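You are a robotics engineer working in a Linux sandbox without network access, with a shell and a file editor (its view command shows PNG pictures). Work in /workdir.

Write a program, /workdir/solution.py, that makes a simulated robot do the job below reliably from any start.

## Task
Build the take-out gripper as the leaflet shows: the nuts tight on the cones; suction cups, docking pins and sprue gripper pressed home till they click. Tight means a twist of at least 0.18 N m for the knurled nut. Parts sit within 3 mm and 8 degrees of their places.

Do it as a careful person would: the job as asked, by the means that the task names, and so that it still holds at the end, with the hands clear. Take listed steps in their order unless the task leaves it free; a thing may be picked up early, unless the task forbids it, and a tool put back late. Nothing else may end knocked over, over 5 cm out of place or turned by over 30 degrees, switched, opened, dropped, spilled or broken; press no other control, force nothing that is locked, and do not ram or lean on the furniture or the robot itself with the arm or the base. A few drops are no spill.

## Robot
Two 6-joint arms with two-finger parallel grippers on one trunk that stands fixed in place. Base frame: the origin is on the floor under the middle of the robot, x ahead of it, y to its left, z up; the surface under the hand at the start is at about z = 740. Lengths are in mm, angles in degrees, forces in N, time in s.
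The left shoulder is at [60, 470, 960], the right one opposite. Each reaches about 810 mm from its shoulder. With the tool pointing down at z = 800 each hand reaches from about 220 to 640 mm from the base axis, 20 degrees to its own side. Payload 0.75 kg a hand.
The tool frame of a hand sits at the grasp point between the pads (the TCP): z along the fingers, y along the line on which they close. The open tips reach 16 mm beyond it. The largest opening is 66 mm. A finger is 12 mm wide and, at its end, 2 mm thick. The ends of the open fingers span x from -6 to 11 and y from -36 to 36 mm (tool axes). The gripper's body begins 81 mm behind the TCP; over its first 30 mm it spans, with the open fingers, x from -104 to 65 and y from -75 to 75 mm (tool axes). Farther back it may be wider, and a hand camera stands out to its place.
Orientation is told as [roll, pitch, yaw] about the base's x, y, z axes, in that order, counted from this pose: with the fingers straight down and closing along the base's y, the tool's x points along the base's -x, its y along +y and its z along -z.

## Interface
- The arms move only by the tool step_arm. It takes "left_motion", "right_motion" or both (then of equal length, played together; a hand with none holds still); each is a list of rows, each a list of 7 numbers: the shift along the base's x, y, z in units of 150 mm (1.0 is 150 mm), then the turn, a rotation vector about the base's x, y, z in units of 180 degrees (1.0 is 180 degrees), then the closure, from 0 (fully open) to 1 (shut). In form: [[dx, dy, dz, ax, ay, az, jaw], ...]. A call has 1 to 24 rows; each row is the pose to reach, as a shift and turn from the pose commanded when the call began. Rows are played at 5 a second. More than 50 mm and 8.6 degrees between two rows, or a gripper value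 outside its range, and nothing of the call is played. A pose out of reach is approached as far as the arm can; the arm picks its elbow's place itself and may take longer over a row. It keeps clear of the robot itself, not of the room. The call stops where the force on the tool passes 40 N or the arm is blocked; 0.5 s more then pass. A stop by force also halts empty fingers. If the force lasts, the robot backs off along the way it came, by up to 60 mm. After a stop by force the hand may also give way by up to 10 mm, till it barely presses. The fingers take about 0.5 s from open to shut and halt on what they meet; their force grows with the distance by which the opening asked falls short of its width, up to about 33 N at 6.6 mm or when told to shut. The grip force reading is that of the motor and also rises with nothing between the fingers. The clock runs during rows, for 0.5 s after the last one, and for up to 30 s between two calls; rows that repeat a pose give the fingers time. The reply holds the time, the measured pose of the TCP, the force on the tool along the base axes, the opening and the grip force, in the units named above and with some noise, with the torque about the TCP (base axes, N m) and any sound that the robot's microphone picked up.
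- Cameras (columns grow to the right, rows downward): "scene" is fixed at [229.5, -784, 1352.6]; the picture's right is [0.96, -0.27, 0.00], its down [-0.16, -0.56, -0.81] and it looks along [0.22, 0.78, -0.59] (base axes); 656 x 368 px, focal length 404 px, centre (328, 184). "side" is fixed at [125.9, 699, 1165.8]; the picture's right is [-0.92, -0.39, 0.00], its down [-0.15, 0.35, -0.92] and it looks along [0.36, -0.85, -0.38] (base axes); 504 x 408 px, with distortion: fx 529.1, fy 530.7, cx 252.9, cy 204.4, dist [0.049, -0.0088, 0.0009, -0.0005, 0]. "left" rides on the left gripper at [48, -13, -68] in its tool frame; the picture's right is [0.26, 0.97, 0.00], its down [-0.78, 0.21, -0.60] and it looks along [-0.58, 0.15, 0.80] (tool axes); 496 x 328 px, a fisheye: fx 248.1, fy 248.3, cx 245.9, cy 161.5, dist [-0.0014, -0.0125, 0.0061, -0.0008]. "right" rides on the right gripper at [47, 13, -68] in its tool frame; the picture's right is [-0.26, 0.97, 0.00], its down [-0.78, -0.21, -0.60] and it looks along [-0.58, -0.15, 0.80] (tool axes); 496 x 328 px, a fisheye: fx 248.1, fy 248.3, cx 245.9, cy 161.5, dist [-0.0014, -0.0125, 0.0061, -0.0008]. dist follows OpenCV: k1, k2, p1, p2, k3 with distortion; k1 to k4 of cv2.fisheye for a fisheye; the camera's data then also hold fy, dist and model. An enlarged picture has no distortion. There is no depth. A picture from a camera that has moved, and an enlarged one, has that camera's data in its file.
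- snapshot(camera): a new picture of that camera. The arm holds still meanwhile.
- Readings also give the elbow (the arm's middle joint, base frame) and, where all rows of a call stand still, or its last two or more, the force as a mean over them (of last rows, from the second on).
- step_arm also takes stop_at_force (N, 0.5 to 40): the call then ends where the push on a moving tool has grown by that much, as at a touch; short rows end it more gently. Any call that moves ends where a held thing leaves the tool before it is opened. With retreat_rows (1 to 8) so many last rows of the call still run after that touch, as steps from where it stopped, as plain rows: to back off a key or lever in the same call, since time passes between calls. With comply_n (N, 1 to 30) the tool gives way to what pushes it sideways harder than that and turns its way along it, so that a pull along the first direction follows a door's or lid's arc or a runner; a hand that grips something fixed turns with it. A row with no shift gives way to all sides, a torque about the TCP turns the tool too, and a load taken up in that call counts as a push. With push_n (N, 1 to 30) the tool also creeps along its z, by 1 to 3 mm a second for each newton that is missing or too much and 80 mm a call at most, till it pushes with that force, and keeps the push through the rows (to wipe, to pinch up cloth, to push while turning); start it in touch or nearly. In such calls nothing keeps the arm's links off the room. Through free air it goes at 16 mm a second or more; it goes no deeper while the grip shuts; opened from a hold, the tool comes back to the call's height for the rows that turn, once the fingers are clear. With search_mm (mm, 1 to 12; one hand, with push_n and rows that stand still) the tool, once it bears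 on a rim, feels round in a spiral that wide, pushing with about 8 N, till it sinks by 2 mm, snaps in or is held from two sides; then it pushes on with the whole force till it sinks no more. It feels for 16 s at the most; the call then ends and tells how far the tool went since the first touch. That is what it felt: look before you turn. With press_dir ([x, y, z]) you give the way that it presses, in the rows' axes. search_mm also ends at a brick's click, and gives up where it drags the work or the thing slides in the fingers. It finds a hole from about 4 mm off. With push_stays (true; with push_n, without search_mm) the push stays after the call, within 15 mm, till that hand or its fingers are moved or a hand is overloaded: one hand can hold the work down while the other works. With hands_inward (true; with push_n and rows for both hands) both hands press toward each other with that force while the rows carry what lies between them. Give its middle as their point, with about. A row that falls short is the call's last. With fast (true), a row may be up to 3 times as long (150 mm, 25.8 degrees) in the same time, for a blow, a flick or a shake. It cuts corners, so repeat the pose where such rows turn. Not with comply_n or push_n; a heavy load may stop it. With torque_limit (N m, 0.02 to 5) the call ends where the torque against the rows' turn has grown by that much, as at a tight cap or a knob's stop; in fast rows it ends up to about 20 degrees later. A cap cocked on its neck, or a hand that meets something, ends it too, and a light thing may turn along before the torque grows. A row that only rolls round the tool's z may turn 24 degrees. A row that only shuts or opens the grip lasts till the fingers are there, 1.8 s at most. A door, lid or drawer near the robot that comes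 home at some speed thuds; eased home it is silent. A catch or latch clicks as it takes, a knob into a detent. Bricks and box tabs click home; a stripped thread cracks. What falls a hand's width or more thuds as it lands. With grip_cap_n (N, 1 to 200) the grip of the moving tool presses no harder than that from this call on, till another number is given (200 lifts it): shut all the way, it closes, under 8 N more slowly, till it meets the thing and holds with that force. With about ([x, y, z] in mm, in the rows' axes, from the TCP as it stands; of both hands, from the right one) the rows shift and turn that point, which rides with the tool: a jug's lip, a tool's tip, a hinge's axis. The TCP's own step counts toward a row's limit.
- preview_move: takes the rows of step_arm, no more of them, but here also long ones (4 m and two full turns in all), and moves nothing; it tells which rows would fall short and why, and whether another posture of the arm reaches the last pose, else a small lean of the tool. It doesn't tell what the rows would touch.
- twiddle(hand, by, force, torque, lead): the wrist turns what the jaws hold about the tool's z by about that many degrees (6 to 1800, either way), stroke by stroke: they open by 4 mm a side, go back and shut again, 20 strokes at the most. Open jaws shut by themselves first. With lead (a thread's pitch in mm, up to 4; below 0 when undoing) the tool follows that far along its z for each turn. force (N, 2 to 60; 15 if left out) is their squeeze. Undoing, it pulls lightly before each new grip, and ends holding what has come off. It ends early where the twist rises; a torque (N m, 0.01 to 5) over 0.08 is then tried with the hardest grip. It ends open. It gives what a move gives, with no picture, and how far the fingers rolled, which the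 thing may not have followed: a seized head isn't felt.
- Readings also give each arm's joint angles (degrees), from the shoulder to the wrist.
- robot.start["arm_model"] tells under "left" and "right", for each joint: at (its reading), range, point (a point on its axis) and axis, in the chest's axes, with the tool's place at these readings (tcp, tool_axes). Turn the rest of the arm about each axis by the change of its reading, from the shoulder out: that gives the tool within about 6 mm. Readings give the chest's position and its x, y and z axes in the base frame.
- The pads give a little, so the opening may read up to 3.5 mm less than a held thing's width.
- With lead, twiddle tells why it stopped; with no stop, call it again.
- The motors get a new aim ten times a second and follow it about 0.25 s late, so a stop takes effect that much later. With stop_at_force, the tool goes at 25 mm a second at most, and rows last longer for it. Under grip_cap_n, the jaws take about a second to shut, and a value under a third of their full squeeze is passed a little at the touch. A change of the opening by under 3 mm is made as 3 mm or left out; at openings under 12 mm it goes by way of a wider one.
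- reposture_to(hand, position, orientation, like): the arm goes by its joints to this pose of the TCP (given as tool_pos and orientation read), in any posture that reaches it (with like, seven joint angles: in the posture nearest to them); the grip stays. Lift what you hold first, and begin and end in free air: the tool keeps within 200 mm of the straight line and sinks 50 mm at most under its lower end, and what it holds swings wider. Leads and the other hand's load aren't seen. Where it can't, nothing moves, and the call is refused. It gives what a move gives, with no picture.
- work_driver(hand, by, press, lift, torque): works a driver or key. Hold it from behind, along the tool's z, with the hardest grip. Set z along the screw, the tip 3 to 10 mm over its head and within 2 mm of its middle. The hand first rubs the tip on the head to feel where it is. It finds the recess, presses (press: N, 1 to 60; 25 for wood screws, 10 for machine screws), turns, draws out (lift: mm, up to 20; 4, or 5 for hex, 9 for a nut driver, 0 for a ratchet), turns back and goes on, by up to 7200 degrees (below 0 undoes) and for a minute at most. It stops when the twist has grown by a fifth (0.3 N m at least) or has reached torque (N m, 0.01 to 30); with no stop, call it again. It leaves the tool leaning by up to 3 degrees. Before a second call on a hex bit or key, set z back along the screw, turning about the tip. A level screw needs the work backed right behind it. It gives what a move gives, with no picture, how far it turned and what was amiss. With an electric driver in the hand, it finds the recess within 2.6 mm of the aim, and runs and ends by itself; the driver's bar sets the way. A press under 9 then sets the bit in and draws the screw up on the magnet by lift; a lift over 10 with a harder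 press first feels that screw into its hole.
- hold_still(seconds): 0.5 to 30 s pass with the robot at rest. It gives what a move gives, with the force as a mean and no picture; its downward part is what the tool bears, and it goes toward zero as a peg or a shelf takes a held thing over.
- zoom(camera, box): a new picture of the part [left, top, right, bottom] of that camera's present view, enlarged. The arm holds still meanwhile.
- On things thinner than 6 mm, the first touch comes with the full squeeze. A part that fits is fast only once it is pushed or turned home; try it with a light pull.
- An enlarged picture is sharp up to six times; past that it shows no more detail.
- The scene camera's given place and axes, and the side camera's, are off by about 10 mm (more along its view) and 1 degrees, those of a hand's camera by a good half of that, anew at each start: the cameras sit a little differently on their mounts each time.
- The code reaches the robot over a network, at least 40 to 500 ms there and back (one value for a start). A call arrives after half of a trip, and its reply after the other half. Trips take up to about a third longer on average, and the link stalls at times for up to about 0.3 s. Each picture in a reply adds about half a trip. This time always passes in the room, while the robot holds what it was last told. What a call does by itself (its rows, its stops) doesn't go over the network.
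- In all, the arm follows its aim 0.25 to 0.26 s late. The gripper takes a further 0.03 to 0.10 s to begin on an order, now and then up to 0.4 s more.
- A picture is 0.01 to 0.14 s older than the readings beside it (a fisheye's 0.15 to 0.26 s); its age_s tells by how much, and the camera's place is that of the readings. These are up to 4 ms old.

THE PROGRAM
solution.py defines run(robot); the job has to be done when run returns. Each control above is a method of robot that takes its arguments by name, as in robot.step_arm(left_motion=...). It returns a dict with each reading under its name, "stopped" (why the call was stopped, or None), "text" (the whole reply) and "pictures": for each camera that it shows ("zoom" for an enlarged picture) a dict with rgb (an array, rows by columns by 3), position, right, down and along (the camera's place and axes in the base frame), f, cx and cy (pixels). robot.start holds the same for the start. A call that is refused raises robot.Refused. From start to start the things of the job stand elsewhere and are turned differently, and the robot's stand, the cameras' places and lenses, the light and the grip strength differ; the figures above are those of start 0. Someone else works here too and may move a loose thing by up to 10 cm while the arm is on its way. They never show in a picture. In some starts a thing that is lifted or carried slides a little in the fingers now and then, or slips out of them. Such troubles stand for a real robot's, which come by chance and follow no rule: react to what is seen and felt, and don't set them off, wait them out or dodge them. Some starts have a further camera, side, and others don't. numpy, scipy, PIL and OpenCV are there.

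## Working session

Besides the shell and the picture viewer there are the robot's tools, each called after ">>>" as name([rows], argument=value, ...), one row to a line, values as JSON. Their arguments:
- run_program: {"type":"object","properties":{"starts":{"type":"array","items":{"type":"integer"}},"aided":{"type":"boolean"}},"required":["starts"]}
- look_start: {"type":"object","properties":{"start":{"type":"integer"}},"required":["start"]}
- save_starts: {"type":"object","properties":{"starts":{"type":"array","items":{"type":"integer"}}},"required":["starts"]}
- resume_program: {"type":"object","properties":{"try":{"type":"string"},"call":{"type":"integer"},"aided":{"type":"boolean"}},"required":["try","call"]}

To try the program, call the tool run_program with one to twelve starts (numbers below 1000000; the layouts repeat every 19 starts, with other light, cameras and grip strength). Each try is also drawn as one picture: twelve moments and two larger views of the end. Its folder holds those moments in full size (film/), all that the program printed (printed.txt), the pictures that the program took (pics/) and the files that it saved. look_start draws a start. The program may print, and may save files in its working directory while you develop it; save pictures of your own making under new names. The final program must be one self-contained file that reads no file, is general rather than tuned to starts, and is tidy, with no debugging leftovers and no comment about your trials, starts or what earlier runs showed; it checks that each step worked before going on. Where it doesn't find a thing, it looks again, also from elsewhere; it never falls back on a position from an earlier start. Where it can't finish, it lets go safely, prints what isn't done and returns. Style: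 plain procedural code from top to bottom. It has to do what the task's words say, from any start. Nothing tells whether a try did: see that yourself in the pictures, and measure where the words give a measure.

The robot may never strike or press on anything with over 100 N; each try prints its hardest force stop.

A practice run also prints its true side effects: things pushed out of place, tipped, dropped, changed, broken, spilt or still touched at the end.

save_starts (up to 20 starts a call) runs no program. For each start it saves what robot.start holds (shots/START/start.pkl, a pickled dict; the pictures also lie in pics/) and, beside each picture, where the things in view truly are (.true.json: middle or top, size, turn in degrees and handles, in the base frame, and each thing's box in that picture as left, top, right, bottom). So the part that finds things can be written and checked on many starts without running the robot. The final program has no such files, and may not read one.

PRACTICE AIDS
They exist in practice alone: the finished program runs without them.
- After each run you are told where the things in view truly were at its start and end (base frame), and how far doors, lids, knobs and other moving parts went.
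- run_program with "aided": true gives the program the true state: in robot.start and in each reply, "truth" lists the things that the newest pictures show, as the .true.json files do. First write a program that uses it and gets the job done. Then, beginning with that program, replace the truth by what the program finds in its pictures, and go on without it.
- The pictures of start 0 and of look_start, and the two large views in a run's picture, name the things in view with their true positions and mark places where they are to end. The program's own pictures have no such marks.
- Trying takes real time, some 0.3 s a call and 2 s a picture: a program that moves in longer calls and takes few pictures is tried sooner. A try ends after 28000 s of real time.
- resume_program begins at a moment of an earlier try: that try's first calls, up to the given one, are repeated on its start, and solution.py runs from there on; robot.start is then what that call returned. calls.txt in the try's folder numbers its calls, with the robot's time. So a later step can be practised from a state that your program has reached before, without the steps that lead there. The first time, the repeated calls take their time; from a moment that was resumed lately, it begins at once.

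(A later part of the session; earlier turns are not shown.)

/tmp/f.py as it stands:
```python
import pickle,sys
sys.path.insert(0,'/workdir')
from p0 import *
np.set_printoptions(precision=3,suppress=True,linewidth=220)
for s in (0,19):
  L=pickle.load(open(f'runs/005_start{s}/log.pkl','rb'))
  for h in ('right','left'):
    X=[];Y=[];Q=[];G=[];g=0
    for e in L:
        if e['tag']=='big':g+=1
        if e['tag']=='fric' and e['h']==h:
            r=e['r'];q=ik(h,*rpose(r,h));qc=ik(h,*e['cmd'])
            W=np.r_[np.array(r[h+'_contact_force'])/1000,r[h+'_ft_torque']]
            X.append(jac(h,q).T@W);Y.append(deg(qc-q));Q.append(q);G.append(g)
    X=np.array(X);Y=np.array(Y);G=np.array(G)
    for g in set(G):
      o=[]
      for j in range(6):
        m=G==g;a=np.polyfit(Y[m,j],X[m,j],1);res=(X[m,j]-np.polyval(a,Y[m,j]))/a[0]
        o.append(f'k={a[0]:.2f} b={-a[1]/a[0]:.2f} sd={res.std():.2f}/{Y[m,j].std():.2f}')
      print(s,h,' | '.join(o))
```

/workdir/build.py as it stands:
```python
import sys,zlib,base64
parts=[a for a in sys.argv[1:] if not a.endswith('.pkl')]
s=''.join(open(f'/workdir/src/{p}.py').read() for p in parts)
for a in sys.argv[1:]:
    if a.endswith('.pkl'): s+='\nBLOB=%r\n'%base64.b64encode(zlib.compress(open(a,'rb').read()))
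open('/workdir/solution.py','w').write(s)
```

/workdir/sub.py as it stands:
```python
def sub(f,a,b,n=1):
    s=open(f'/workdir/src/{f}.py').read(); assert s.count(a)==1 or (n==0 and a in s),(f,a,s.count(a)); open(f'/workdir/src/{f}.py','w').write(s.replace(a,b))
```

```bash
cd /workdir; sed -n 1,290p src/e.py
```

```text
# ---------------------------------------------------------------- looking about

SIGHT = unit(np.array([0.0, -0.25, 1.0]))       # in the camera's axes, a little above the fingers

# Viewpoints as swing, tilt, flip, distance; and points of the table, for the left arm, as x, y, swing.
CALIBRATION = [(-15, 0, 0, 380), (0, 5, 0, 230), (50, 15, 0, 190), (-50, 25, 0, 190), (0, 35, 0, 170), (45, 30, 1, 200)]
SURVEY = [(290, 110, 0), (570, 110, 20), (570, 350, 0), (320, 350, 0)]


def side(hand):
    return np.sign(SHOULDER[hand][1])


def viewpoint(hand, target, swing, tilt, flip, distance, lowest=0.0):
    """A free tool pose whose camera looks at the target, or None."""
    arm = W.arm[hand]
    R = attitude(bearing(hand, target) - side(hand) * rad(swing), rad(tilt), flip)
    p = target - distance * (R @ arm.mount_R @ SIGHT) - R @ arm.mount_p
    for rise in range(0, 150, 10):
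        there = within_reach(hand, p + rise * UP, R)
        if there[2] > lowest and clearance(placed(hand_points(FULL_OPENING), there, R)) > 22:
            return (there, R) if reachable(hand, there, R) else None
    return None


def in_sight(hand, p, R, points):
    """The share of the points that the hand's camera would see from a pose."""
    arm = W.arm[hand]
    eye = p + R @ arm.mount_p
    rays = points[:, None] + (eye - points)[:, None] * np.linspace(0.01, 1, 40)[None, :, None]
    hidden = np.min([plate_distance(rays), leaflet_distance(rays) + 5, box_distance(rays, DECK_CENTRE, LEVEL, DECK_HALF) + 10], 0)
    return ((hidden.min(1) > 0) & (unit(points - eye) @ (R @ arm.mount_R @ SIGHT) > np.cos(rad(27)))).mean()


def viewpoints(hand, points, distance):
    """Poses from which the points can be seen, the best first."""
    target, rated = points.mean(0), []
    for swing in (0, 30, -30, 60, -60, 90, -90):
        for tilt, flip in ((0, 0), (15, 0), (30, 0), (15, 1), (30, 1), (42, 1)):
            pose = viewpoint(hand, target, swing, tilt, flip, distance)
            if pose:
                ray = pose[0] + pose[1] @ W.arm[hand].mount_p - target
                rated.append((in_sight(hand, *pose, points) + 0.3 * unit(ray)[2] - norm(ray) / 700 - abs(swing) / 2000, pose))
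    return [pose for _, pose in sorted(rated, key=lambda entry: -entry[0])]


def look_from(hand, pose):
    travel(hand, *pose, rest=2)
    return look(hand)


def find_plate(hand):
    """Sight the plate from high up, trying other aims till it is found."""
    guess = W.plate[:3].copy()
    for dx, dy in ((0, 0), (-70, 0), (70, 0), (0, 100), (0, -100), (-70, 100), (-70, -100), (70, 100), (70, -100)):
        pose = viewpoint(hand, guess + (dx, dy, 0), *CALIBRATION[0], lowest=870)
        if pose and sight_plate(look_from(hand, pose), 70 if W.sightings else 180):
            return
    raise Trouble("the base plate was not found")


def calibrate(hand):
    """Fit an arm's error model to views of the plate, then look over its side of the table."""
    use(hand)
    find_plate(hand)
    W.leaflet = np.array([W.plate[0] + 150, W.plate[1], 0.0])
    pictures, sighted = [], 0
    for settings in CALIBRATION[1:] * 2:
        pose = viewpoint(hand, W.plate[:3], *settings, lowest=870)
        if pose and sighted < len(CALIBRATION) - 1:
            view = look_from(hand, pose)
            sighted += bool(sight_plate(view, 60 if sighted < 3 else 0) or sight_plate(view, 60))
            pictures.append((hand, view.picture))
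    if sighted < 3:
        raise Trouble(f"the {hand} camera could not make out the base plate")
    for x, y, swing in SURVEY:
        pose = viewpoint(hand, np.array([x, side(hand) * y, TABLE_Z]), swing, 0, 0, 290, lowest=870)
        if pose:
            pictures.append((hand, look_from(hand, pose).picture))
    return pictures


def survey():
    pictures = calibrate("right") + calibrate("left")
    find_leaflet(make_view(*entry) for entry in pictures)
    for entry in pictures:
        notice(make_view(*entry))
    search(list(SHAPES))


def search(kinds):
    """Look round the plate and then over the table till no part of these kinds is missing."""
    near = [on_plate(np.array([x, y, TABLE_Z - PLATE_Z])) for x, y in
            ((100, 70), (100, -70), (0, 160), (0, -160), (-105, 70), (-105, -70), (130, 200), (130, -200))]
    far = [np.array([x, y, TABLE_Z]) for y in (250, -250, 430, -430) for x in (270, 450, 630)]
    last = [W.last_seen[kind] for kind in kinds if kind in W.last_seen]
    for target in last + [on_plate(0 * UP)] * bool(last) + sorted(near + far, key=lambda p: norm(p - last[0]) if last else 0):
        if all(missing(kind) <= 0 for kind in kinds):
            break
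        hand = "left" if target[1] > 0 else "right"
        log('search', hand, target, [(k, missing(k)) for k in kinds])  #D
        use(hand)
        for pose in viewpoints(hand, circle(target + 10 * UP, 20.0, 12)[0], 240)[3 * W.vain_searches:][:1]:
            notice(look_from(hand, pose))
    W.vain_searches = W.vain_searches + 1 if any(missing(kind) > 0 for kind in kinds) else 0


def other_rest(view, part, fit):
    """A way of resting that explains the picture of a part much better than its fit does, or None."""
    if fit and fit.share > 0.7:
        return None
    middle, floor = middle_point(part), TABLE_Z if floor_of(part) < RACK_FLOOR + 5 else W.plate[2]
    others = [other for other in loose_parts(part.kind) if other is not part]
    for ray in blobs(view, part.kind, floor):
        point = on_ray(view, ray, middle[2])
        if norm(point - middle) < min([45] + [norm(point - middle_point(other)) for other in others]):
            other = part_on_ray(view, part.kind, ray, floor, True)
            if other and other.share > (fit.share + 0.15 if fit else 0.45):
                return other
    return None


def inspect(hand, part, hover):
    """Find a loose part exactly, from where the hand waits over it if it can be seen from there."""
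    poses = [hover] if in_sight(hand, *hover, part_points(part.kind, part.foot, part.R)) > 0.85 else []
    for attempt in range(4):
        poses = poses or viewpoints(hand, part_points(part.kind, part.foot, part.R), 140)[attempt // 2:8:4]
        if not poses:
            break
        view = look_from(hand, poses.pop(0))
        notice(view)
        if not any(other is part for other in W.parts):
            break
        view = open_view(view, part.kind, floor_of(part), part)
        fit = fit_resting(view, part.kind, part.foot, part.R, 6)
        other = other_rest(view, part, fit)
        log('   inspect', part.kind, part.foot, fit and (fit.foot - part.foot, round(fit.share, 2), round(fit.scale, 1), round(fit.like.seen, 2), round(fit.like.inside, 2), round(fit.like.rim, 2)), truth(part))  #D
        if other:
            log('   OTHER REST', middle_point(other), other.R[:, 2], round(other.share, 2))  #D
            part.foot, part.R = other.foot, other.R
        elif fit and fit.scale > (1.2 if attempt == 0 else 0.9) and (fit.share > 0.45 or part.kind == "pin"):
            part.foot, part.R = fit.foot, fit.R
            if part.kind != "sprue" or has_fallen(part):
                return
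            angle, mark = jaw_turn(view, part.foot, LEVEL)
            log('   jaws', np.degrees(angle), mark)  #D
            part.R = about_z(angle)
            if mark is not None or attempt >= 2:
                return
    forget(part)
    raise Trouble(f"a {part.kind} was not where it had been seen")


# ---------------------------------------------------------------- handling

HELD_GAP = {"cone": 34.2, "nut": 25.9, "cup": 22.0, "sprue": 20.6, "pin": 15.0}
FEELERS = [(0, 0), (0, 0)] + [2.0 * about_z(angle)[:2, 0] for angle in rad([0, 180, 90, 270])]


def grips_it(hand, kind):
    return abs(W.arm[hand].gap - HELD_GAP[kind]) < (6.5 if kind == "cup" else 3.0)


def hover_pose(plan):
    """Where the hand waits, with its fingertips clear of the part's top."""
    return lifted(plan.hand, plan.p, plan.R, max(top_of(plan.part) + 40 - plan.p[2], 25))


def close_in(hand, p, R, point, start=8.0):
    """Bring a point of the tool down to where a pose has it, the last stretch slowly; tells whether it got there."""
    glide(hand, p + start * UP, R, step=6)
    if norm((tool_point(hand, point) - p - R @ point)[:2]) > 3:
        glide(hand, p + (start + 5) * UP, R)
        glide(hand, p + start * UP, R, step=2)
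    return creep(hand, point, p + R @ point)


def come_down(hand, p, R, start):
    """Go straight down to a pose from a height over it."""
    over = p + start * UP if reachable(hand, p + start * UP, R, UTMOST_REACH) else lifted(hand, p, R, start)[0]
    glide(hand, over, R)
    settle(hand, over, R, 1.5, 2)
    arrived = close_in(hand, p, R, FINGERTIP, 12.0)
    say('down', hand, p)  #D
    if not arrived:
        relax(hand)
        if true_pose(hand)[0][2] > p[2] + 3:
            raise Trouble(f"the {hand} fingers met something on their way down")


def see_in_hand(view, doubt):
    """Measure how the held part sits between the fingers; doubt is by how many mm it is likely to have slid."""
    arm = W.arm[view.hand]
    kind, (p, R) = arm.held.kind, true_pose(view.hand, view.q)
    grip, soft = seated(kind, arm.grip.foot, arm.grip.R), kind == "cup"
    pinch = np.interp(arm.gap, (21.3, 25.3), (0.85, 1.0)) if soft else 1.0
    mark = find_dot(view, arm.held.foot + MARK_HEIGHT[kind] * arm.held.R[:, 2]) if soft else None

    def rate(slid, drop=0, tilt=0, roll=0):
        swing = turn(rad([roll, tilt, 0]))
        foot, axes = p + R @ (PADS + swing @ (grip.foot - PADS)) - drop * UP, R @ swing @ grip.R
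        give = (4.0 if soft else 1.5 if mark is None else 6.0) * slid
        spread = [slid, 0.8, slid, rad(give if soft else 0.5), rad(give), rad(give if soft else 0.5)]
        fit = fit_part(view, kind, foot, axes, R, spread, 2.5 * slid, pinch, mark)
        return (fit.edges.good.sum() / max(len(fit.edges.good), 30) if fit else 0.0), fit

    score, fit = rate(doubt)
    log('   inhand', kind, arm.grip.foot, fit and (R.T @ (fit.foot - p) - arm.grip.foot, np.degrees(turn_vector(R.T @ fit.R @ arm.grip.R.T)), round(score, 2), fit.edges.good.sum()), mark)  #D
    if score < 0.8:
        others = [rate(3.0, drop) for drop in range(-18, int(BULK[kind][1] / 2) + 1, 6)]
        others += [rate(3.0, drop, tilt) for drop in (0, -6) for tilt in (-45, -30, -15, 15, 30, 45)]
        others += [rate(2.0, 0, tilt, roll) for tilt in (-15, 0, 15) for roll in (-14, 14) if soft]
        other = max(others, key=lambda entry: entry[0])
        if other[0] > max(score + 0.08, 0.6):
            score, fit = other
            log('   INHAND other', R.T @ (fit.foot - p) - arm.grip.foot, np.degrees(turn_vector(R.T @ fit.R @ arm.grip.R.T)), round(score, 2), truth(arm.held))  #D
    W.dbg = score  #D
    if score < 0.5:
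        return False
    grip = SimpleNamespace(kind=kind, foot=R.T @ (fit.foot - p), R=R.T @ fit.R)
    if kind == "sprue":
        end_on = unit(view.p - fit.foot - MARK_HEIGHT[kind] * fit.R[:, 2]) @ fit.R[:, 2] > np.cos(rad(35))
        angle, mark = jaw_turn(view, fit.foot, fit.R, 5.0 if end_on else 2.5)
        log('   jaws', np.degrees(angle), mark, end_on, truth(arm.held))  #D
        if mark is not None:
            fit = end_on and rate(1.5)[1] or fit
            grip = SimpleNamespace(kind=kind, foot=R.T @ (fit.foot - p), R=R.T @ fit.R @ about_z(angle))
    arm.grip, arm.held.foot, arm.held.R = grip, fit.foot, R @ grip.R
    return True


def take(plan):
    hand, part, arm = plan.hand, plan.part, W.arm[plan.hand]
    hover = hover_pose(plan)
    change_opening(hand, OPENING[part.kind])
    travel(hand, *hover)
    come_down(hand, plan.p, plan.R, hover[0][2] - plan.p[2] - 16)
    set_opening(hand, 0)
    say('shut', hand, plan.p)  #D
    if not grips_it(hand, part.kind):
        set_opening(hand, OPENING[part.kind])
        raise Trouble(f"the fingers did not shut on the {part.kind}")
    p, R = true_pose(hand)
    arm.held, arm.at_place, arm.failures = part, None, int(not plan.place.final)
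    arm.grip = seated(part.kind, R.T @ (part.foot - p), R.T @ part.R)
    glide(hand, p + 20 * UP, R, step=7)
    rise(hand, 25)
    see_in_hand(look(hand), 1.5)


def slide(plan):
    """Put a corner of the shut fingers into a part's bore and draw the part over the table."""
    hand, part = plan.hand, plan.part
    change_opening(hand, 0)
    travel(hand, *hover_pose(plan))
    bore = plan.p + plan.R @ plan.corner
    close_in(hand, plan.p + 7 * UP, plan.R, plan.corner, 6.0)
    steer(hand, plan.corner, bore + 3 * UP, 1.0)
    say('over bore', hand, plan.p)  #D
    creep(hand, plan.corner, bore, force=2.5)
    say('in bore', hand, plan.p)  #D
    shot(part.foot)  #D
    drive(hand, [joints_for(hand, plan.p, plan.R)], rest=1, free=False, push=3.0)
    say('pressing', hand, plan.p)  #D
    glide(hand, plan.p + plan.shift, plan.R, step=5, free=False, push=3.0)
    say('slid', hand, plan.p + plan.shift)  #D
    p, R = true_pose(hand)
    part.foot = np.r_[(p + R @ plan.corner)[:2], part.foot[2]]
    shot(part.foot)  #D
    glide(hand, *lifted(hand, p, R, 8), step=3, free=False)
    rise(hand, 25)


def foot_height(hand):
    return W.arm[hand].held.foot[2] - W.plate[2]


def press_home(hand, point, floor, hardest):
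    """Push straight down, harder and harder, till there is a click or a point of the tool has sunk to a floor point."""
    before = tool_point(hand, point)
    for _ in range(0, hardest, 4):
        here = tool_point(hand, point)
        if W.clicked or here[2] < floor[2]:
            break
        nudge(hand, point, np.r_[0.5 * (floor - here)[:2], min(here[2] - before[2], 0.0)], push=4.0)
        before = here
        say(f'push {_ + 4} {tool_point(hand, point)[2] - W.plate[2]:.1f} {(floor - tool_point(hand, point))[:2]}', hand)  #D
    relax(hand)
```

```bash
cd /workdir; sed -n '291,$p' src/e.py; cat src/f.py
```

```text
def lead_in(hand, place, mouth):
    """Lower the held part onto its stud or into its hole, stirring it lightly on the rim; tells whether it has entered."""
    kind, foot = place.kind, W.arm[hand].grip.foot
    depth = min(ENTRY[kind] - place.point[2] + 1, 8 if kind in ("cone", "nut") else 14)
    W.clicked = False
    steer(hand, foot, mouth, 0.7)
    log('   aimed', tool_point(hand, foot) - mouth)  #D
    creep(hand, foot, mouth - 4 * UP, stride=2.0, force=1.5)
    for radius in (1.5, 2.5, 3.5, 4.5, 0):
        log(f'   entering {foot_height(hand):.1f} err', tool_point(hand, foot) - mouth, W.reply[hand + '_contact_force'], radius)  #D
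        if foot_height(hand) < ENTRY[kind] - 3.2:
            creep(hand, foot, np.r_[(mouth + tool_point(hand, foot))[:2] / 2, mouth[2] - depth], stride=3.0)
            log(f'   sunk {foot_height(hand):.1f} err', tool_point(hand, foot) - mouth, W.reply[hand + '_contact_force'])  #D
            return W.clicked or foot_height(hand) < ENTRY[kind] - 4.5
        if radius:
            stir(hand, foot, mouth, radius, 1.0)
    return False


def lead_home(hand, place, pose_at):
    """Take a part that has entered all the way down; tells whether it can be let go there."""
    kind, foot = place.kind, W.arm[hand].grip.foot
    if kind in ("cone", "nut"):
        end = THREAD_START if kind == "nut" else HOME[kind]
        glide(hand, *pose_at(end + 8), step=5, free=False)
        glide(hand, *pose_at(end - 1), step=3, free=False, rest=1)
        if foot_height(hand) > end + 1.5:
            nudge(hand, foot, 0 * UP, push=5.0)
        relax(hand)
        say(f'lowered {foot_height(hand):.1f}', hand, pose_at(end)[0])  #D
        return foot_height(hand) < end + 4
    p, R = pose_at(HOME[kind] - 3)
    press_home(hand, foot, p + R @ foot, 20 * place.final)
    return W.clicked or not place.final or (kind != "sprue" and foot_height(hand) < HOME[kind] + 5)


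def press_on_top(part):
    """Push a part that sits in its place home with the shut fingertips."""
    hand, R = part.left_by
    top = place_pose(part.place)[0] + BULK[part.kind][1] * UP
    edge = FINGERTIP - (5.5 * np.clip(R[2, 0] / 0.2, -1, 1), 0, 0)
    p, W.clicked = top - R @ edge, False
    use(hand)
    change_opening(hand, 0)
    travel(hand, *lifted(hand, p, R, 30))
    close_in(hand, p + 12 * UP, R, edge, 5.0)
    steer(hand, edge, top + 5 * UP, 1.0)
    creep(hand, edge, top - 10 * UP)
    press_home(hand, edge, top - 12 * UP, 24)
    rise(hand, 30)
    part.setbacks += 1
    height = None if W.clicked else height_in_place(look(hand), part)
    part.tight = W.clicked or (part.setbacks > 2 and height is not None and height < HOME[part.kind] + 1)
    if not part.tight:
        raise Trouble(f"a {part.kind} would not click home")


def let_go(hand, place):
    arm = W.arm[hand]
    part, arm.held = arm.held, None
    foot, part.R = place_pose(place)
    part.foot = np.r_[part.foot[:2], TABLE_Z + foot_over_floor(part.kind, part.R)] if place.on_table else foot
    part.foot[2] += (THREAD_START - HOME["nut"]) * (place.final and part.kind == "nut")
    p, R = true_pose(hand)
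    if place.final:
        part.place, part.left_by, part.setbacks = place, (hand, R), 0
        part.tight = part.kind == "cone" or (part.kind != "nut" and W.clicked)
    set_opening(hand, OPENING[part.kind])
    glide(hand, p + 12 * UP, R, step=6)
    rise(hand, max(top_of(part), 0 if place.on_table else W.plate[2] + STUD_HEIGHT) + 20 - p[2])
    if place.final:
        confirm(hand, part)


def confirm(hand, part):
    """Make sure that a part is where it was left."""
    view = look(hand)
    height_in_place(view, part)  #D
    for attempt in range(3):
        if attempt:
            poses = viewpoints(hand, part_points(part.kind, part.foot, part.R), 160)[4 * attempt - 4:]
            view = look_from(hand, poses[0]) if poses else view
        like = likeness(view, part.kind, part.foot, part.R)
        log('   confirm', round(like.seen, 2), round(like.inside, 2))  #D
        if like.seen > 0.3 and like.inside > 0.25:
            return
    forget(part)
    raise Trouble(f"a {part.kind} did not stay in its place")


def set_down(hand, place, pose_at):
    """Leave the held part on the table."""
    foot = W.arm[hand].grip.foot
    close_in(hand, *pose_at(place.point[2] + 3), foot)
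    creep(hand, foot, np.r_[tool_point(hand, foot)[:2], place_pose(place)[0][2] - 2], stride=1.5, force=2.5)
    say('set down', hand, pose_at(place.point[2])[0])  #D
    relax(hand)
    let_go(hand, place)


def rate_placing(hand, place, least):
    """For each spin of the held part, how well it can be left at a place."""
    scores = rate_putting(hand, W.arm[hand].grip, place, least)
    if place.keyed:
        scores[np.arange(len(SPINS)) % (len(SPINS) // 2) > 0] = NEVER
    return scores


def put(hand, place):
    """Carry the held part to a place and leave it there."""
    arm = W.arm[hand]
    entry = place.point[2] + 12 if place.on_table else ENTRY[place.kind]
    spin, offset, feelers, doubts = None, np.zeros(3), list(FEELERS), 0

    def pose_at(height):
        foot, R = place_pose(place)
        return tool_pose(arm.grip, foot + offset + (height - place.point[2]) * UP, R @ SPINS[spin])

    def choose_spin():
        scores = rate_placing(hand, place, BARELY)
        if scores.max() == NEVER:
            raise Trouble(f"the {place.kind} can't be brought to its place as it is held")
        return spin if spin is not None and scores[spin] > scores.max() - 3 else scores.argmax()

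    for attempt in range(len(FEELERS) + 4):
        spin = choose_spin()
        hover = lifted(hand, *pose_at(entry), 24)
        if DROP(hand, hover): raise Trouble('dropped')  #D
        view = look_from(hand, hover)
        if not (arm.gap > 6 if place.on_table else grips_it(hand, place.kind)):
            raise Trouble(f"the {place.kind} is no longer held as it was")
        seen = None if place.on_table else sight_plate(view)
        sure = see_in_hand(view, 1.0 if attempt == 0 else 2.0)
        if spin != choose_spin() or norm(lifted(hand, *pose_at(entry), 24)[0] - hover[0]) > 10:
            continue
        if place.on_table:
            return set_down(hand, place, pose_at)
        doubts += not sure
        if not sure and doubts == 1:
            continue
        if not sure and place.kind not in ("cone", "nut"):
            arm.failures += 2
            raise Trouble(f"the {place.kind} can't be made out in the fingers")
        offset = np.r_[feelers.pop(0), 0.0]
        offset += 0.7 * seeming_shift(view, seen, place.point + (entry - place.point[2]) * UP) if seen else 0
        close_in(hand, *pose_at(entry + 4), arm.grip.foot)
        p, R = pose_at(entry)
        arm.at_place = place
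        if lead_in(hand, place, p + R @ arm.grip.foot) and lead_home(hand, place, pose_at):
            return let_go(hand, place)
        arm.at_place = None
        shot(arm.held.foot)  #D
        relax(hand)
        glide(hand, *pose_at(entry + 8), step=4, free=False)
        if not feelers:
            break
    raise Trouble(f"the {place.kind} would not go into its place")


def seeming_shift(view, seen, point):
    """How far from where the model has it a point of the plate appeared in a picture."""
    return view.p + view.R @ seen.R.T @ (point - seen.p) - on_plate(point)


def height_in_place(view, part):
    """The height of a mounted part's foot over the plate, or None where it can't be made out."""
    fit = fit_part(view, part.kind, part.foot, part.R, LEVEL, [0.5, 0.5, 4.0, FIXED, FIXED, FIXED], 5)
    like = fit and likeness(view, part.kind, fit.foot, fit.R)
    log('   in place', part.kind, fit and (fit.foot - on_plate(part.place.point), round(fit.edges.good.mean(), 2), fit.edges.good.sum(), round(like.inside, 2)), truth(part))  #D
    if fit is None or fit.edges.good.sum() < 12 or fit.edges.good.mean() < 0.3 or like.inside < 0.3:
        return None
    return fit.foot[2] - W.plate[2]


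def tighten(nut):
    """Run a nut down its stud, stroke by stroke, till it sits on its cone and the fingers slip round it."""
    hand, grip, first, sweep = plan_strokes(place_pose(nut.place)[0])
    upright = abs(grip.R[0, 2]) < 0.01
    log('tighten', hand, np.degrees([np.arcsin(grip.R[0, 2]), first, sweep]))  #D

    def pose_at(spin, rise=0.0):
        return tool_pose(grip, nut.foot + rise * UP, about_z(spin))

    def swing(end, sink=0.0, **options):
        axes = true_pose(hand)[1] @ grip.R
        start = first - sweep / 2 + wrap(np.arctan2(axes[1, 0], axes[0, 0]) - first + sweep / 2)
        count = int(abs(end - start) / rad(21 if options.get("fast") else 7.3)) + 1
        way = zip(np.linspace(start, end, count + 1)[1:], np.linspace(0, -sink, count + 1)[1:])
        drive(hand, [joints_for(hand, *pose_at(*step)) for step in way], **options)

    def stroke(start, angle, **options):
        """Grip, turn and let go; gives the torque that was read at the end, or None if the turn was stopped."""
        swing(start, fast=upright)
        settle(hand, *pose_at(start), 1.3, 3)
        set_opening(hand, 0)
        if not grips_it(hand, "nut"):
            raise Trouble("the fingers did not shut on the nut")
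        sink = min(THREAD_PITCH * angle / (2 * np.pi), nut.foot[2] - W.plate[2] - HOME["nut"])
        try:
            swing(start - angle, sink, free=False, push=2.0, **options)
            torque = W.reply[hand + "_ft_torque"][2]
            nut.foot[2] -= sink
        except Trouble:
            torque = None
        say('stroke %d' % np.degrees(angle), hand, pose_at(start - angle)[0]); log('      grip', W.reply[hand + '_grip_force'], np.degrees(W.arm[hand].q[5]))  #D
        set_opening(hand, OPENING["nut"] + 4)
        return torque

    use(hand)
    change_opening(hand, OPENING["nut"] + 4)
    nut.foot[:2] = place_pose(nut.place)[0][:2]
    stud_top = W.plate[2] + STUD_HEIGHT
    sight_plate(look_from(hand, lifted(hand, *pose_at(first), stud_top + 18 - nut.foot[2])))
    come_down(hand, *pose_at(first), stud_top + 6 - nut.foot[2])
    idle, turned, seated_stalls = [], 0.0, 0
    while turned < rad(4000):
        for _ in range(int(np.ceil(rad(235) / sweep))):
            torque = stroke(first, sweep, torque_limit=0.14, fast=upright)
            turned += sweep
            if torque is None or (idle and torque > np.median(idle) + 0.14):
                torque = None
                break
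            idle.append(torque)
        height = height_in_place(look(hand), nut)
        if height is not None:
            nut.foot[2] = W.plate[2] + max(height, HOME["nut"])
        if torque is None:
            torques = [stroke(first - min(phase, sweep - LAST_STROKE), LAST_STROKE, rest=1) for phase in rad([0, 12, 24])]
            twists = [torque - np.median(idle or [0.08]) for torque in torques if torque is not None]
            log('   twists', np.round(twists, 2).tolist(), np.median(idle or [0.08]))  #D
            height = height_in_place(look(hand), nut)
            seated_stalls += height is None or height < HOME["nut"] + 2
            if seated_stalls >= (1 if max(twists, default=0) > TIGHT_TWIST + 0.04 else 3):
                nut.foot[2], nut.tight = W.plate[2] + HOME["nut"], True
                return rise(hand, stud_top + 18 - nut.foot[2])
    raise Trouble("a nut would not run down its stud")


# ---------------------------------------------------------------- the job

STEPS = {"cone": "cone(s) to set on the studs", "nut": "nut(s) to tighten", "sprue": "sprue gripper to press home",
         "cup": "suction cup(s) to press home", "pin": "docking pin(s) to press home"}


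def advance(kind):
    """Make one move toward having the parts of a kind mounted."""
    if missing(kind) > 0 and not (W.vain_searches and loose_parts(kind)):
        search([kind])
    if not loose_parts(kind):
        raise Trouble(f"no loose {kind} was found")
    part, place = choose_pair(kind)
    part.setbacks += 1
    plan = plan_move(part, place)
    for _ in range(3):
        log('plan', kind, part.foot, part.R[:, 2], place.point, plan.hand, 'score %.1f' % plan.score, 'shift', plan.shift, 'z', plan.R[:, 2], plan.shift is None and (plan.place.point, plan.place.R[:, 2]))  #D
        hand, hover = plan.hand, hover_pose(plan)
        use(hand)
        change_opening(hand, OPENING[kind])
        inspect(hand, part, hover)
        plan = plan_move(part, place)
        if plan.hand == hand and norm(hover_pose(plan)[0] - hover[0]) < 40:
            break
    use(plan.hand)
    if plan.shift is not None:
        slide(plan)
    else:
        take(plan)
        put(plan.hand, plan.place)
    part.setbacks = max(part.setbacks - 1, 0)


def put_away(hand):
    """Find a place for a part that is still in the hand: the more often it has failed, the plainer the place."""
    arm, part = W.arm[hand], W.arm[hand].held
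    arm.failures += 1 if grips_it(hand, part.kind) else 3
    places = open_places(part.kind) * (arm.failures < 2) + standing_places(part) * (arm.failures < 3)
    places += table_places(part)[:40] + table_places(part, REST_TILTS[part.kind])[:120]
    for place in places:
        if rate_placing(hand, place, TIGHT).max() > NEVER:
            return put(hand, place)
    raise Trouble(f"no place was found for the {part.kind} in the hand")


def recover():
    """After trouble: draw back, and find a place for what is in a hand or write it off."""
    for hand in HANDS:
        arm = W.arm[hand]
        if arm.held:
            set_opening(hand, 0)
            place, arm.at_place = arm.at_place, None
            if place and (arm.gap < 6 or foot_height(hand) < ENTRY[place.kind] - 4.5):
                let_go(hand, place)
            elif arm.gap < 6:
                log('LOST', arm.held.kind, arm.held.foot, arm.gap)  #D
                forget(arm.held)
                arm.held = None
        elif arm.gap > FULL_OPENING * (1 - arm.jaw) + 3:
            set_opening(hand, arm.gap + 10)
        if true_pose(hand)[0][2] < 900:
            rise(hand, 40)
        if arm.held:
            put_away(hand)


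def persist(work, done, patience):
    """Repeat a piece of work till it is done, putting up with so many setbacks."""
    setback, before = False, None
    for _ in range(50):
        try:
            if setback:
                recover()
            setback = False
            if done():
                return
            before = W.reply
            work()
        except Trouble as trouble:
            log('TROUBLE', trouble)  #D
            patience, setback = patience - (5 if W.reply is before else 1), True
            if patience < 0 or W.vain_searches >= 4:
                raise
    raise Trouble("the work made no headway")


def slack_parts(kind):
    return [part for part in W.parts if part.kind == kind and part.place and not part.tight]


def work_on(kind):
    if not slack_parts(kind):
        advance(kind)
    elif kind == "nut":
        tighten(slack_parts(kind)[0])
    else:
        press_on_top(slack_parts(kind)[0])


def undone(kind):
    return len(open_places(kind)) + len(slack_parts(kind))


def withdraw(hand):
    """Leave whatever the hand holds on the table, and go clear of the work."""
    W.arm[hand].failures = 3
    try:
        persist(lambda: put_away(hand) if W.arm[hand].held else park(hand), lambda: parked(hand) and not W.arm[hand].held, 3)
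    except Trouble as trouble:
        print(f"The {hand} hand could not be withdrawn: {trouble}.")


def run(robot):
    robot = Spy(robot)  #D
    begin(robot)
    keep_cams(robot)  #D
    try:
        for hand in HANDS:
            take_over(hand)
        persist(survey, lambda: W.parts, 2)
        checkpoint('survey')  #D
        for kind in STEPS:
            if ONLY and kind not in ONLY: continue  #D
            W.vain_searches = 0
            persist(lambda: work_on(kind), lambda: not undone(kind), 12)
            checkpoint(kind)  #D
    except Trouble as trouble:
        print(f"Stopped: {trouble}.")
    except Exception: log(format_exc()); print('CRASH', format_exc()[-300:])  #D
    dump()  #D
    W.vain_searches = 0
    for hand in sorted(HANDS, key=lambda hand: not W.arm[hand].held):
        withdraw(hand)
    left = [f"{undone(kind)} {name}" for kind, name in STEPS.items() if undone(kind)]
    print("Not done: " + ", ".join(left) + "." if left else "The take-out gripper is built.")
```

```bash
cd /workdir; for d in runs/01[2-9]_*; do echo "$d $(stat -c %y $d/log.txt 2>/dev/null| cut -c12-19) $(tail -1 $d/log.txt | cut -c1-60) | $(tail -1 $d/printed.txt | cut -c1-80)"; done; df -h /workdir | tail -1
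```

```text
runs/012_start0 10:18:53  391    756 TROUBLE the right hand was stopped: stopped in r | Not finished: the right hand was stopped: stopped in row 8 (right hand): the for
runs/012_start1 10:14:59  349    543 TROUBLE the left hand was stopped: stopped in ro | Not finished: the left hand was stopped: stopped in row 11 (left hand): the held
runs/012_start10 10:19:23  387    810 TROUBLE the right hand was stopped: stopped in r | Not finished: the right hand was stopped: stopped in row 11 (right hand): the he
runs/012_start11 10:17:34  448    677 TROUBLE the right hand was stopped: stopped in r | Not finished: the right hand was stopped: stopped in row 6 (right hand): the hel
runs/012_start13 10:15:34  370    590 TROUBLE the right hand was stopped: stopped in r | Not finished: the right hand was stopped: stopped in row 8 (right hand): the hel
runs/012_start16 10:27:16  667   1190 TROUBLE the left hand was stopped: stopped in ro | Not finished: the left hand was stopped: stopped in row 10 (left hand): the held
runs/012_start17 10:18:05  408    695 TROUBLE the right hand was stopped: stopped in r | Not finished: the right hand was stopped: stopped in row 7 (right hand): the for
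runs/012_start2 10:14:50  364    549 TROUBLE the left hand was stopped: stopped in ro | Not finished: the left hand was stopped: stopped in row 8 (left hand): the force
runs/012_start5 10:22:48  484    991 TROUBLE the left hand was stopped: stopped in ro | Not finished: the left hand was stopped: stopped in row 6 (left hand): the held 
runs/012_start6 10:16:37  367    651 TROUBLE the right hand was stopped: stopped in r | Not finished: the right hand was stopped: stopped in row 8 (right hand): the hel
runs/012_start7 10:22:58  543    984 TROUBLE the left hand was stopped: stopped in ro | Not finished: the left hand was stopped: stopped in row 8 (left hand): the force
runs/012_start9 10:26:50  672   1159 TROUBLE the right hand was stopped: stopped in r | Not finished: the right hand was stopped: stopped in row 13 (right hand): the he
runs/013_start0 11:14:01  976   1772 CHECKPOINT pin | 
runs/013_start12 10:45:51  341    559 TROUBLE the right fingers met something on their | Not finished: the right fingers met something on their way down
runs/013_start14 11:32:50 1618   2278 TROUBLE the cup would not go into its place | Not finished: the cup would not go into its place
runs/013_start15 11:46:44 1812   3219 TROUBLE no loose cup was found | Not finished: no loose cup was found
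runs/013_start16 11:10:14  910   1612 TROUBLE no way was found to bring a cup to its p | Not finished: no way was found to bring a cup to its place
runs/013_start18 11:29:52 1348   2426 CHECKPOINT pin | 
runs/013_start2 11:23:20 1374   1822    !! ['left hand out of reach, approached as fa | <run_path>.Trouble: the left hand was stopped: out of reach
runs/013_start3 11:22:26 1160   2118 CHECKPOINT pin | 
runs/013_start4 11:08:39 1055   1484 CHECKPOINT pin | 
runs/013_start5 11:42:41 1473   2750 TROUBLE the cup would not go into its place | Not finished: the cup would not go into its place
runs/013_start7 11:59:08 2125   3215 TROUBLE the cup would not go into its place | Not finished: the cup would not go into its place
runs/013_start8 11:08:26  986   1494 CHECKPOINT pin | 
runs/014_start39 12:27:42  389    612 CHECKPOINT pin | 
runs/014_start41 12:27:39  416    609 CHECKPOINT pin | 
runs/014_start42 12:24:50  388    472 TROUBLE the sprue would not go into its place | Not finished: the sprue would not go into its place
runs/014_start44 12:26:14  327    580 CHECKPOINT pin | 
runs/014_start46 12:24:03  267    465    !! [] stopped in row 4 (right hand): the forc | <run_path>.Trouble: the right hand was stopped: stopped in row 4 (right hand): t
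runs/014_start47 12:27:18  380    601 CHECKPOINT pin | 
runs/015_start39 12:57:05  374    486 CHECKPOINT pin | 
runs/015_start41 12:56:41  366    481 CHECKPOINT pin | 
runs/015_start42 12:55:50  355    417 CHECKPOINT pin | 
runs/015_start44 12:59:42  450    650 CHECKPOINT pin | 
runs/015_start46 12:58:32  405    591 CHECKPOINT pin | 
runs/015_start47 12:58:35  432    599 CHECKPOINT pin | 
runs/016_start39 13:02:59  | 
runs/016_start44 13:02:58  | 
runs/017_start58 14:02:27 1223   2121 TROUBLE no loose sprue was found | Not finished: no loose sprue was found
runs/017_start59 13:57:08 1162   1899 CHECKPOINT pin | 
runs/017_start60 14:25:41 1823   3574 TROUBLE no loose cup was found | Not finished: no loose cup was found
runs/017_start62 14:07:31 1471   2130 TROUBLE a cup would not click home | Not finished: a cup would not click home
runs/017_start63 13:56:08 1043   1802 CHECKPOINT pin | 
runs/017_start64 13:24:39  173    342    !! [] stopped in row 3 (left hand): the force | <run_path>.Trouble: the left hand was stopped: stopped in row 3 (left hand): the
runs/017_start69 13:59:56 1047   2005 CHECKPOINT pin | 
runs/017_start72 14:05:47 1252   2283 TROUBLE a sprue was not where it had been seen | Not finished: a sprue was not where it had been seen
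runs/018_start35 15:18:06  365    794 TROUBLE no way was found to bring a cup to its p | Not done: 4 cone(s) to set on the studs, 4 nut(s) to tighten, 1 suction cup(s) t
runs/018_start77 14:59:58   75    186 TROUBLE no way was found to stand a fallen sprue | Not done: 4 cone(s) to set on the studs, 4 nut(s) to tighten, 1 sprue gripper to
runs/019_start78 15:48:52  648   1102 CHECKPOINT pin | Not done: 4 cone(s) to set on the studs, 4 nut(s) to tighten.
runs/019_start80 15:44:28  367    789 TROUBLE no way was found to stand a fallen cup u | Not done: 4 cone(s) to set on the studs, 4 nut(s) to tighten, 2 suction cup(s) t
runs/019_start82 15:26:39   65    140 TROUBLE no way was found to stand a fallen sprue | Not done: 4 cone(s) to set on the studs, 4 nut(s) to tighten, 1 sprue gripper to
/dev/vda        252G  4.7G   77G   6% /
```

```bash
cd /workdir; cat lg.sh summ.py; cat ed2.py | head -40; cat lay.py | head -40
```

```text
#!/bin/bash
# lg.sh run [extra regex to drop]
grep -v -E "creep|steer| plate |push [0-9]|  down err|shut err|aimed|confirm|${2:-zzz}" runs/$1/log.txt | sed -E 's/ +/ /g; s/\(([-0-9.]+)\)/\1/g' | cut -c1-${W:-190}
import re,glob,sys
import numpy as np
np.set_printoptions(precision=1,suppress=True)
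for d in sorted(glob.glob(f'runs/{sys.argv[1]}*'),key=lambda d:int(d.split('start')[1])):
    T=open(d+'/log.txt').read().split('\n')
    cps=[l.split()[3][:3]+':'+l.split()[1] for l in T if 'CHECKPOINT' in l]
    print(d[5:],' '.join(cps),'| plans',sum(' plan ' in l for l in T),'aimed',sum('aimed' in l for l in T),'search',sum(' search ' in l for l in T),'slides',sum('over bore' in l for l in T),'set',sum('set down' in l for l in T),'noplate',sum('no plate' in l for l in T))
    skip=sys.argv[2] if len(sys.argv)>2 else 'zzzz'
    for l in T:
        if re.search('TROUBLE|LOST|TRAVEL|!!|Error',l) and not re.search(skip,l): print('    ',re.sub(r'\s+',' ',l)[:150])
from sub import sub
def edit(f):
    global s,F
    F=f; s=open(f'src/{f}.py').read()
def between(a,b,new):
    global s
    i=s.index(a); j=s.index(b,i) if b else len(s); s=s[:i]+new+s[j:]
def rep(a,b):
    global s
    assert s.count(a)==1,(a,s.count(a)); s=s.replace(a,b)
def save(): open(f'src/{F}.py','w').write(s)
if __name__=='__main__':
  edit('a')
  rep('arm.command, arm.push, arm.way = arm.q.copy(), 0.0, np.zeros(6)','arm.command, arm.push = arm.q.copy(), 0.0')
  rep('arm.push, arm.way = push, np.where(way, way, arm.way)','arm.push = push')
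  rep('grip=None, way=np.zeros(6), ','grip=None, ')
  between('def nudge(','def order_opening','''def levers(hand, point):
    """How a point of the tool moves with each joint."""
    q = W.arm[hand].q
    p, R, axes, pivots = chain(hand, q + joint_errors(hand, q))
    return np.cross(axes, p + R @ point - pivots).T


def fine_step(hand, point, shift):
    """Turns of shoulder and wrist that shift a point of the tool; friction holds the other joints still."""
    J = levers(hand, point) * (0, 1, 0, 1, 1, 0)
    return np.linalg.solve(J.T @ J + 100 * np.eye(6), J.T @ shift)


def aim(hand, point, goal, tolerance):
    """Set the wrist so that the shoulder alone will lower a point of the tool onto a goal.

    The wrist sticks and jumps in small moves, so each correction is made with the same run-up.
    """
    arm = W.arm[hand]
    for attempt in range(6):
        J, step = levers(hand, point), fine_step(hand, point, goal - tool_point(hand, point)) * WRIST
        log('      aim %.1f' % norm(J[:2] @ step), goal - tool_point(hand, point))  #D
        if norm(J[:2] @ step) < tolerance * (1 + attempt / 5):
            return
import json,glob,numpy as np
def layout(s):
    T={}
    for f in glob.glob(f'/workdir/shots/{s%19}/pics/*.true.json'):
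        for t in json.load(open(f))['things']:
            T[(t['name'],tuple(t['centre']))]=t
    pin=max([k[1] for k in T if k[0]=='docking pin'],key=lambda c:c[1])
    pl=np.array(pin[:2])+[135,80]
    N={'docking pin':'pin','knurled nut':'nut','sprue gripper':'sprue','stand-off cone':'cone','suction cup':'cup'}
    return pl,[(N[k[0]],np.array(k[1][:2])) for k in sorted(T) if k[0] in N]
```

```bash
cd /workdir; sed -i 's/^DROPS = .*/DROPS = {}/; s/^ONLY = .*/ONLY = ()/' src/dev.py; python3 build.py a b b2 c d e dev f; python3 -m pyflakes solution.py 2>&1 | head; cp -r src old/src_v5
```

```text
python3.13: No module named pyflakes
```

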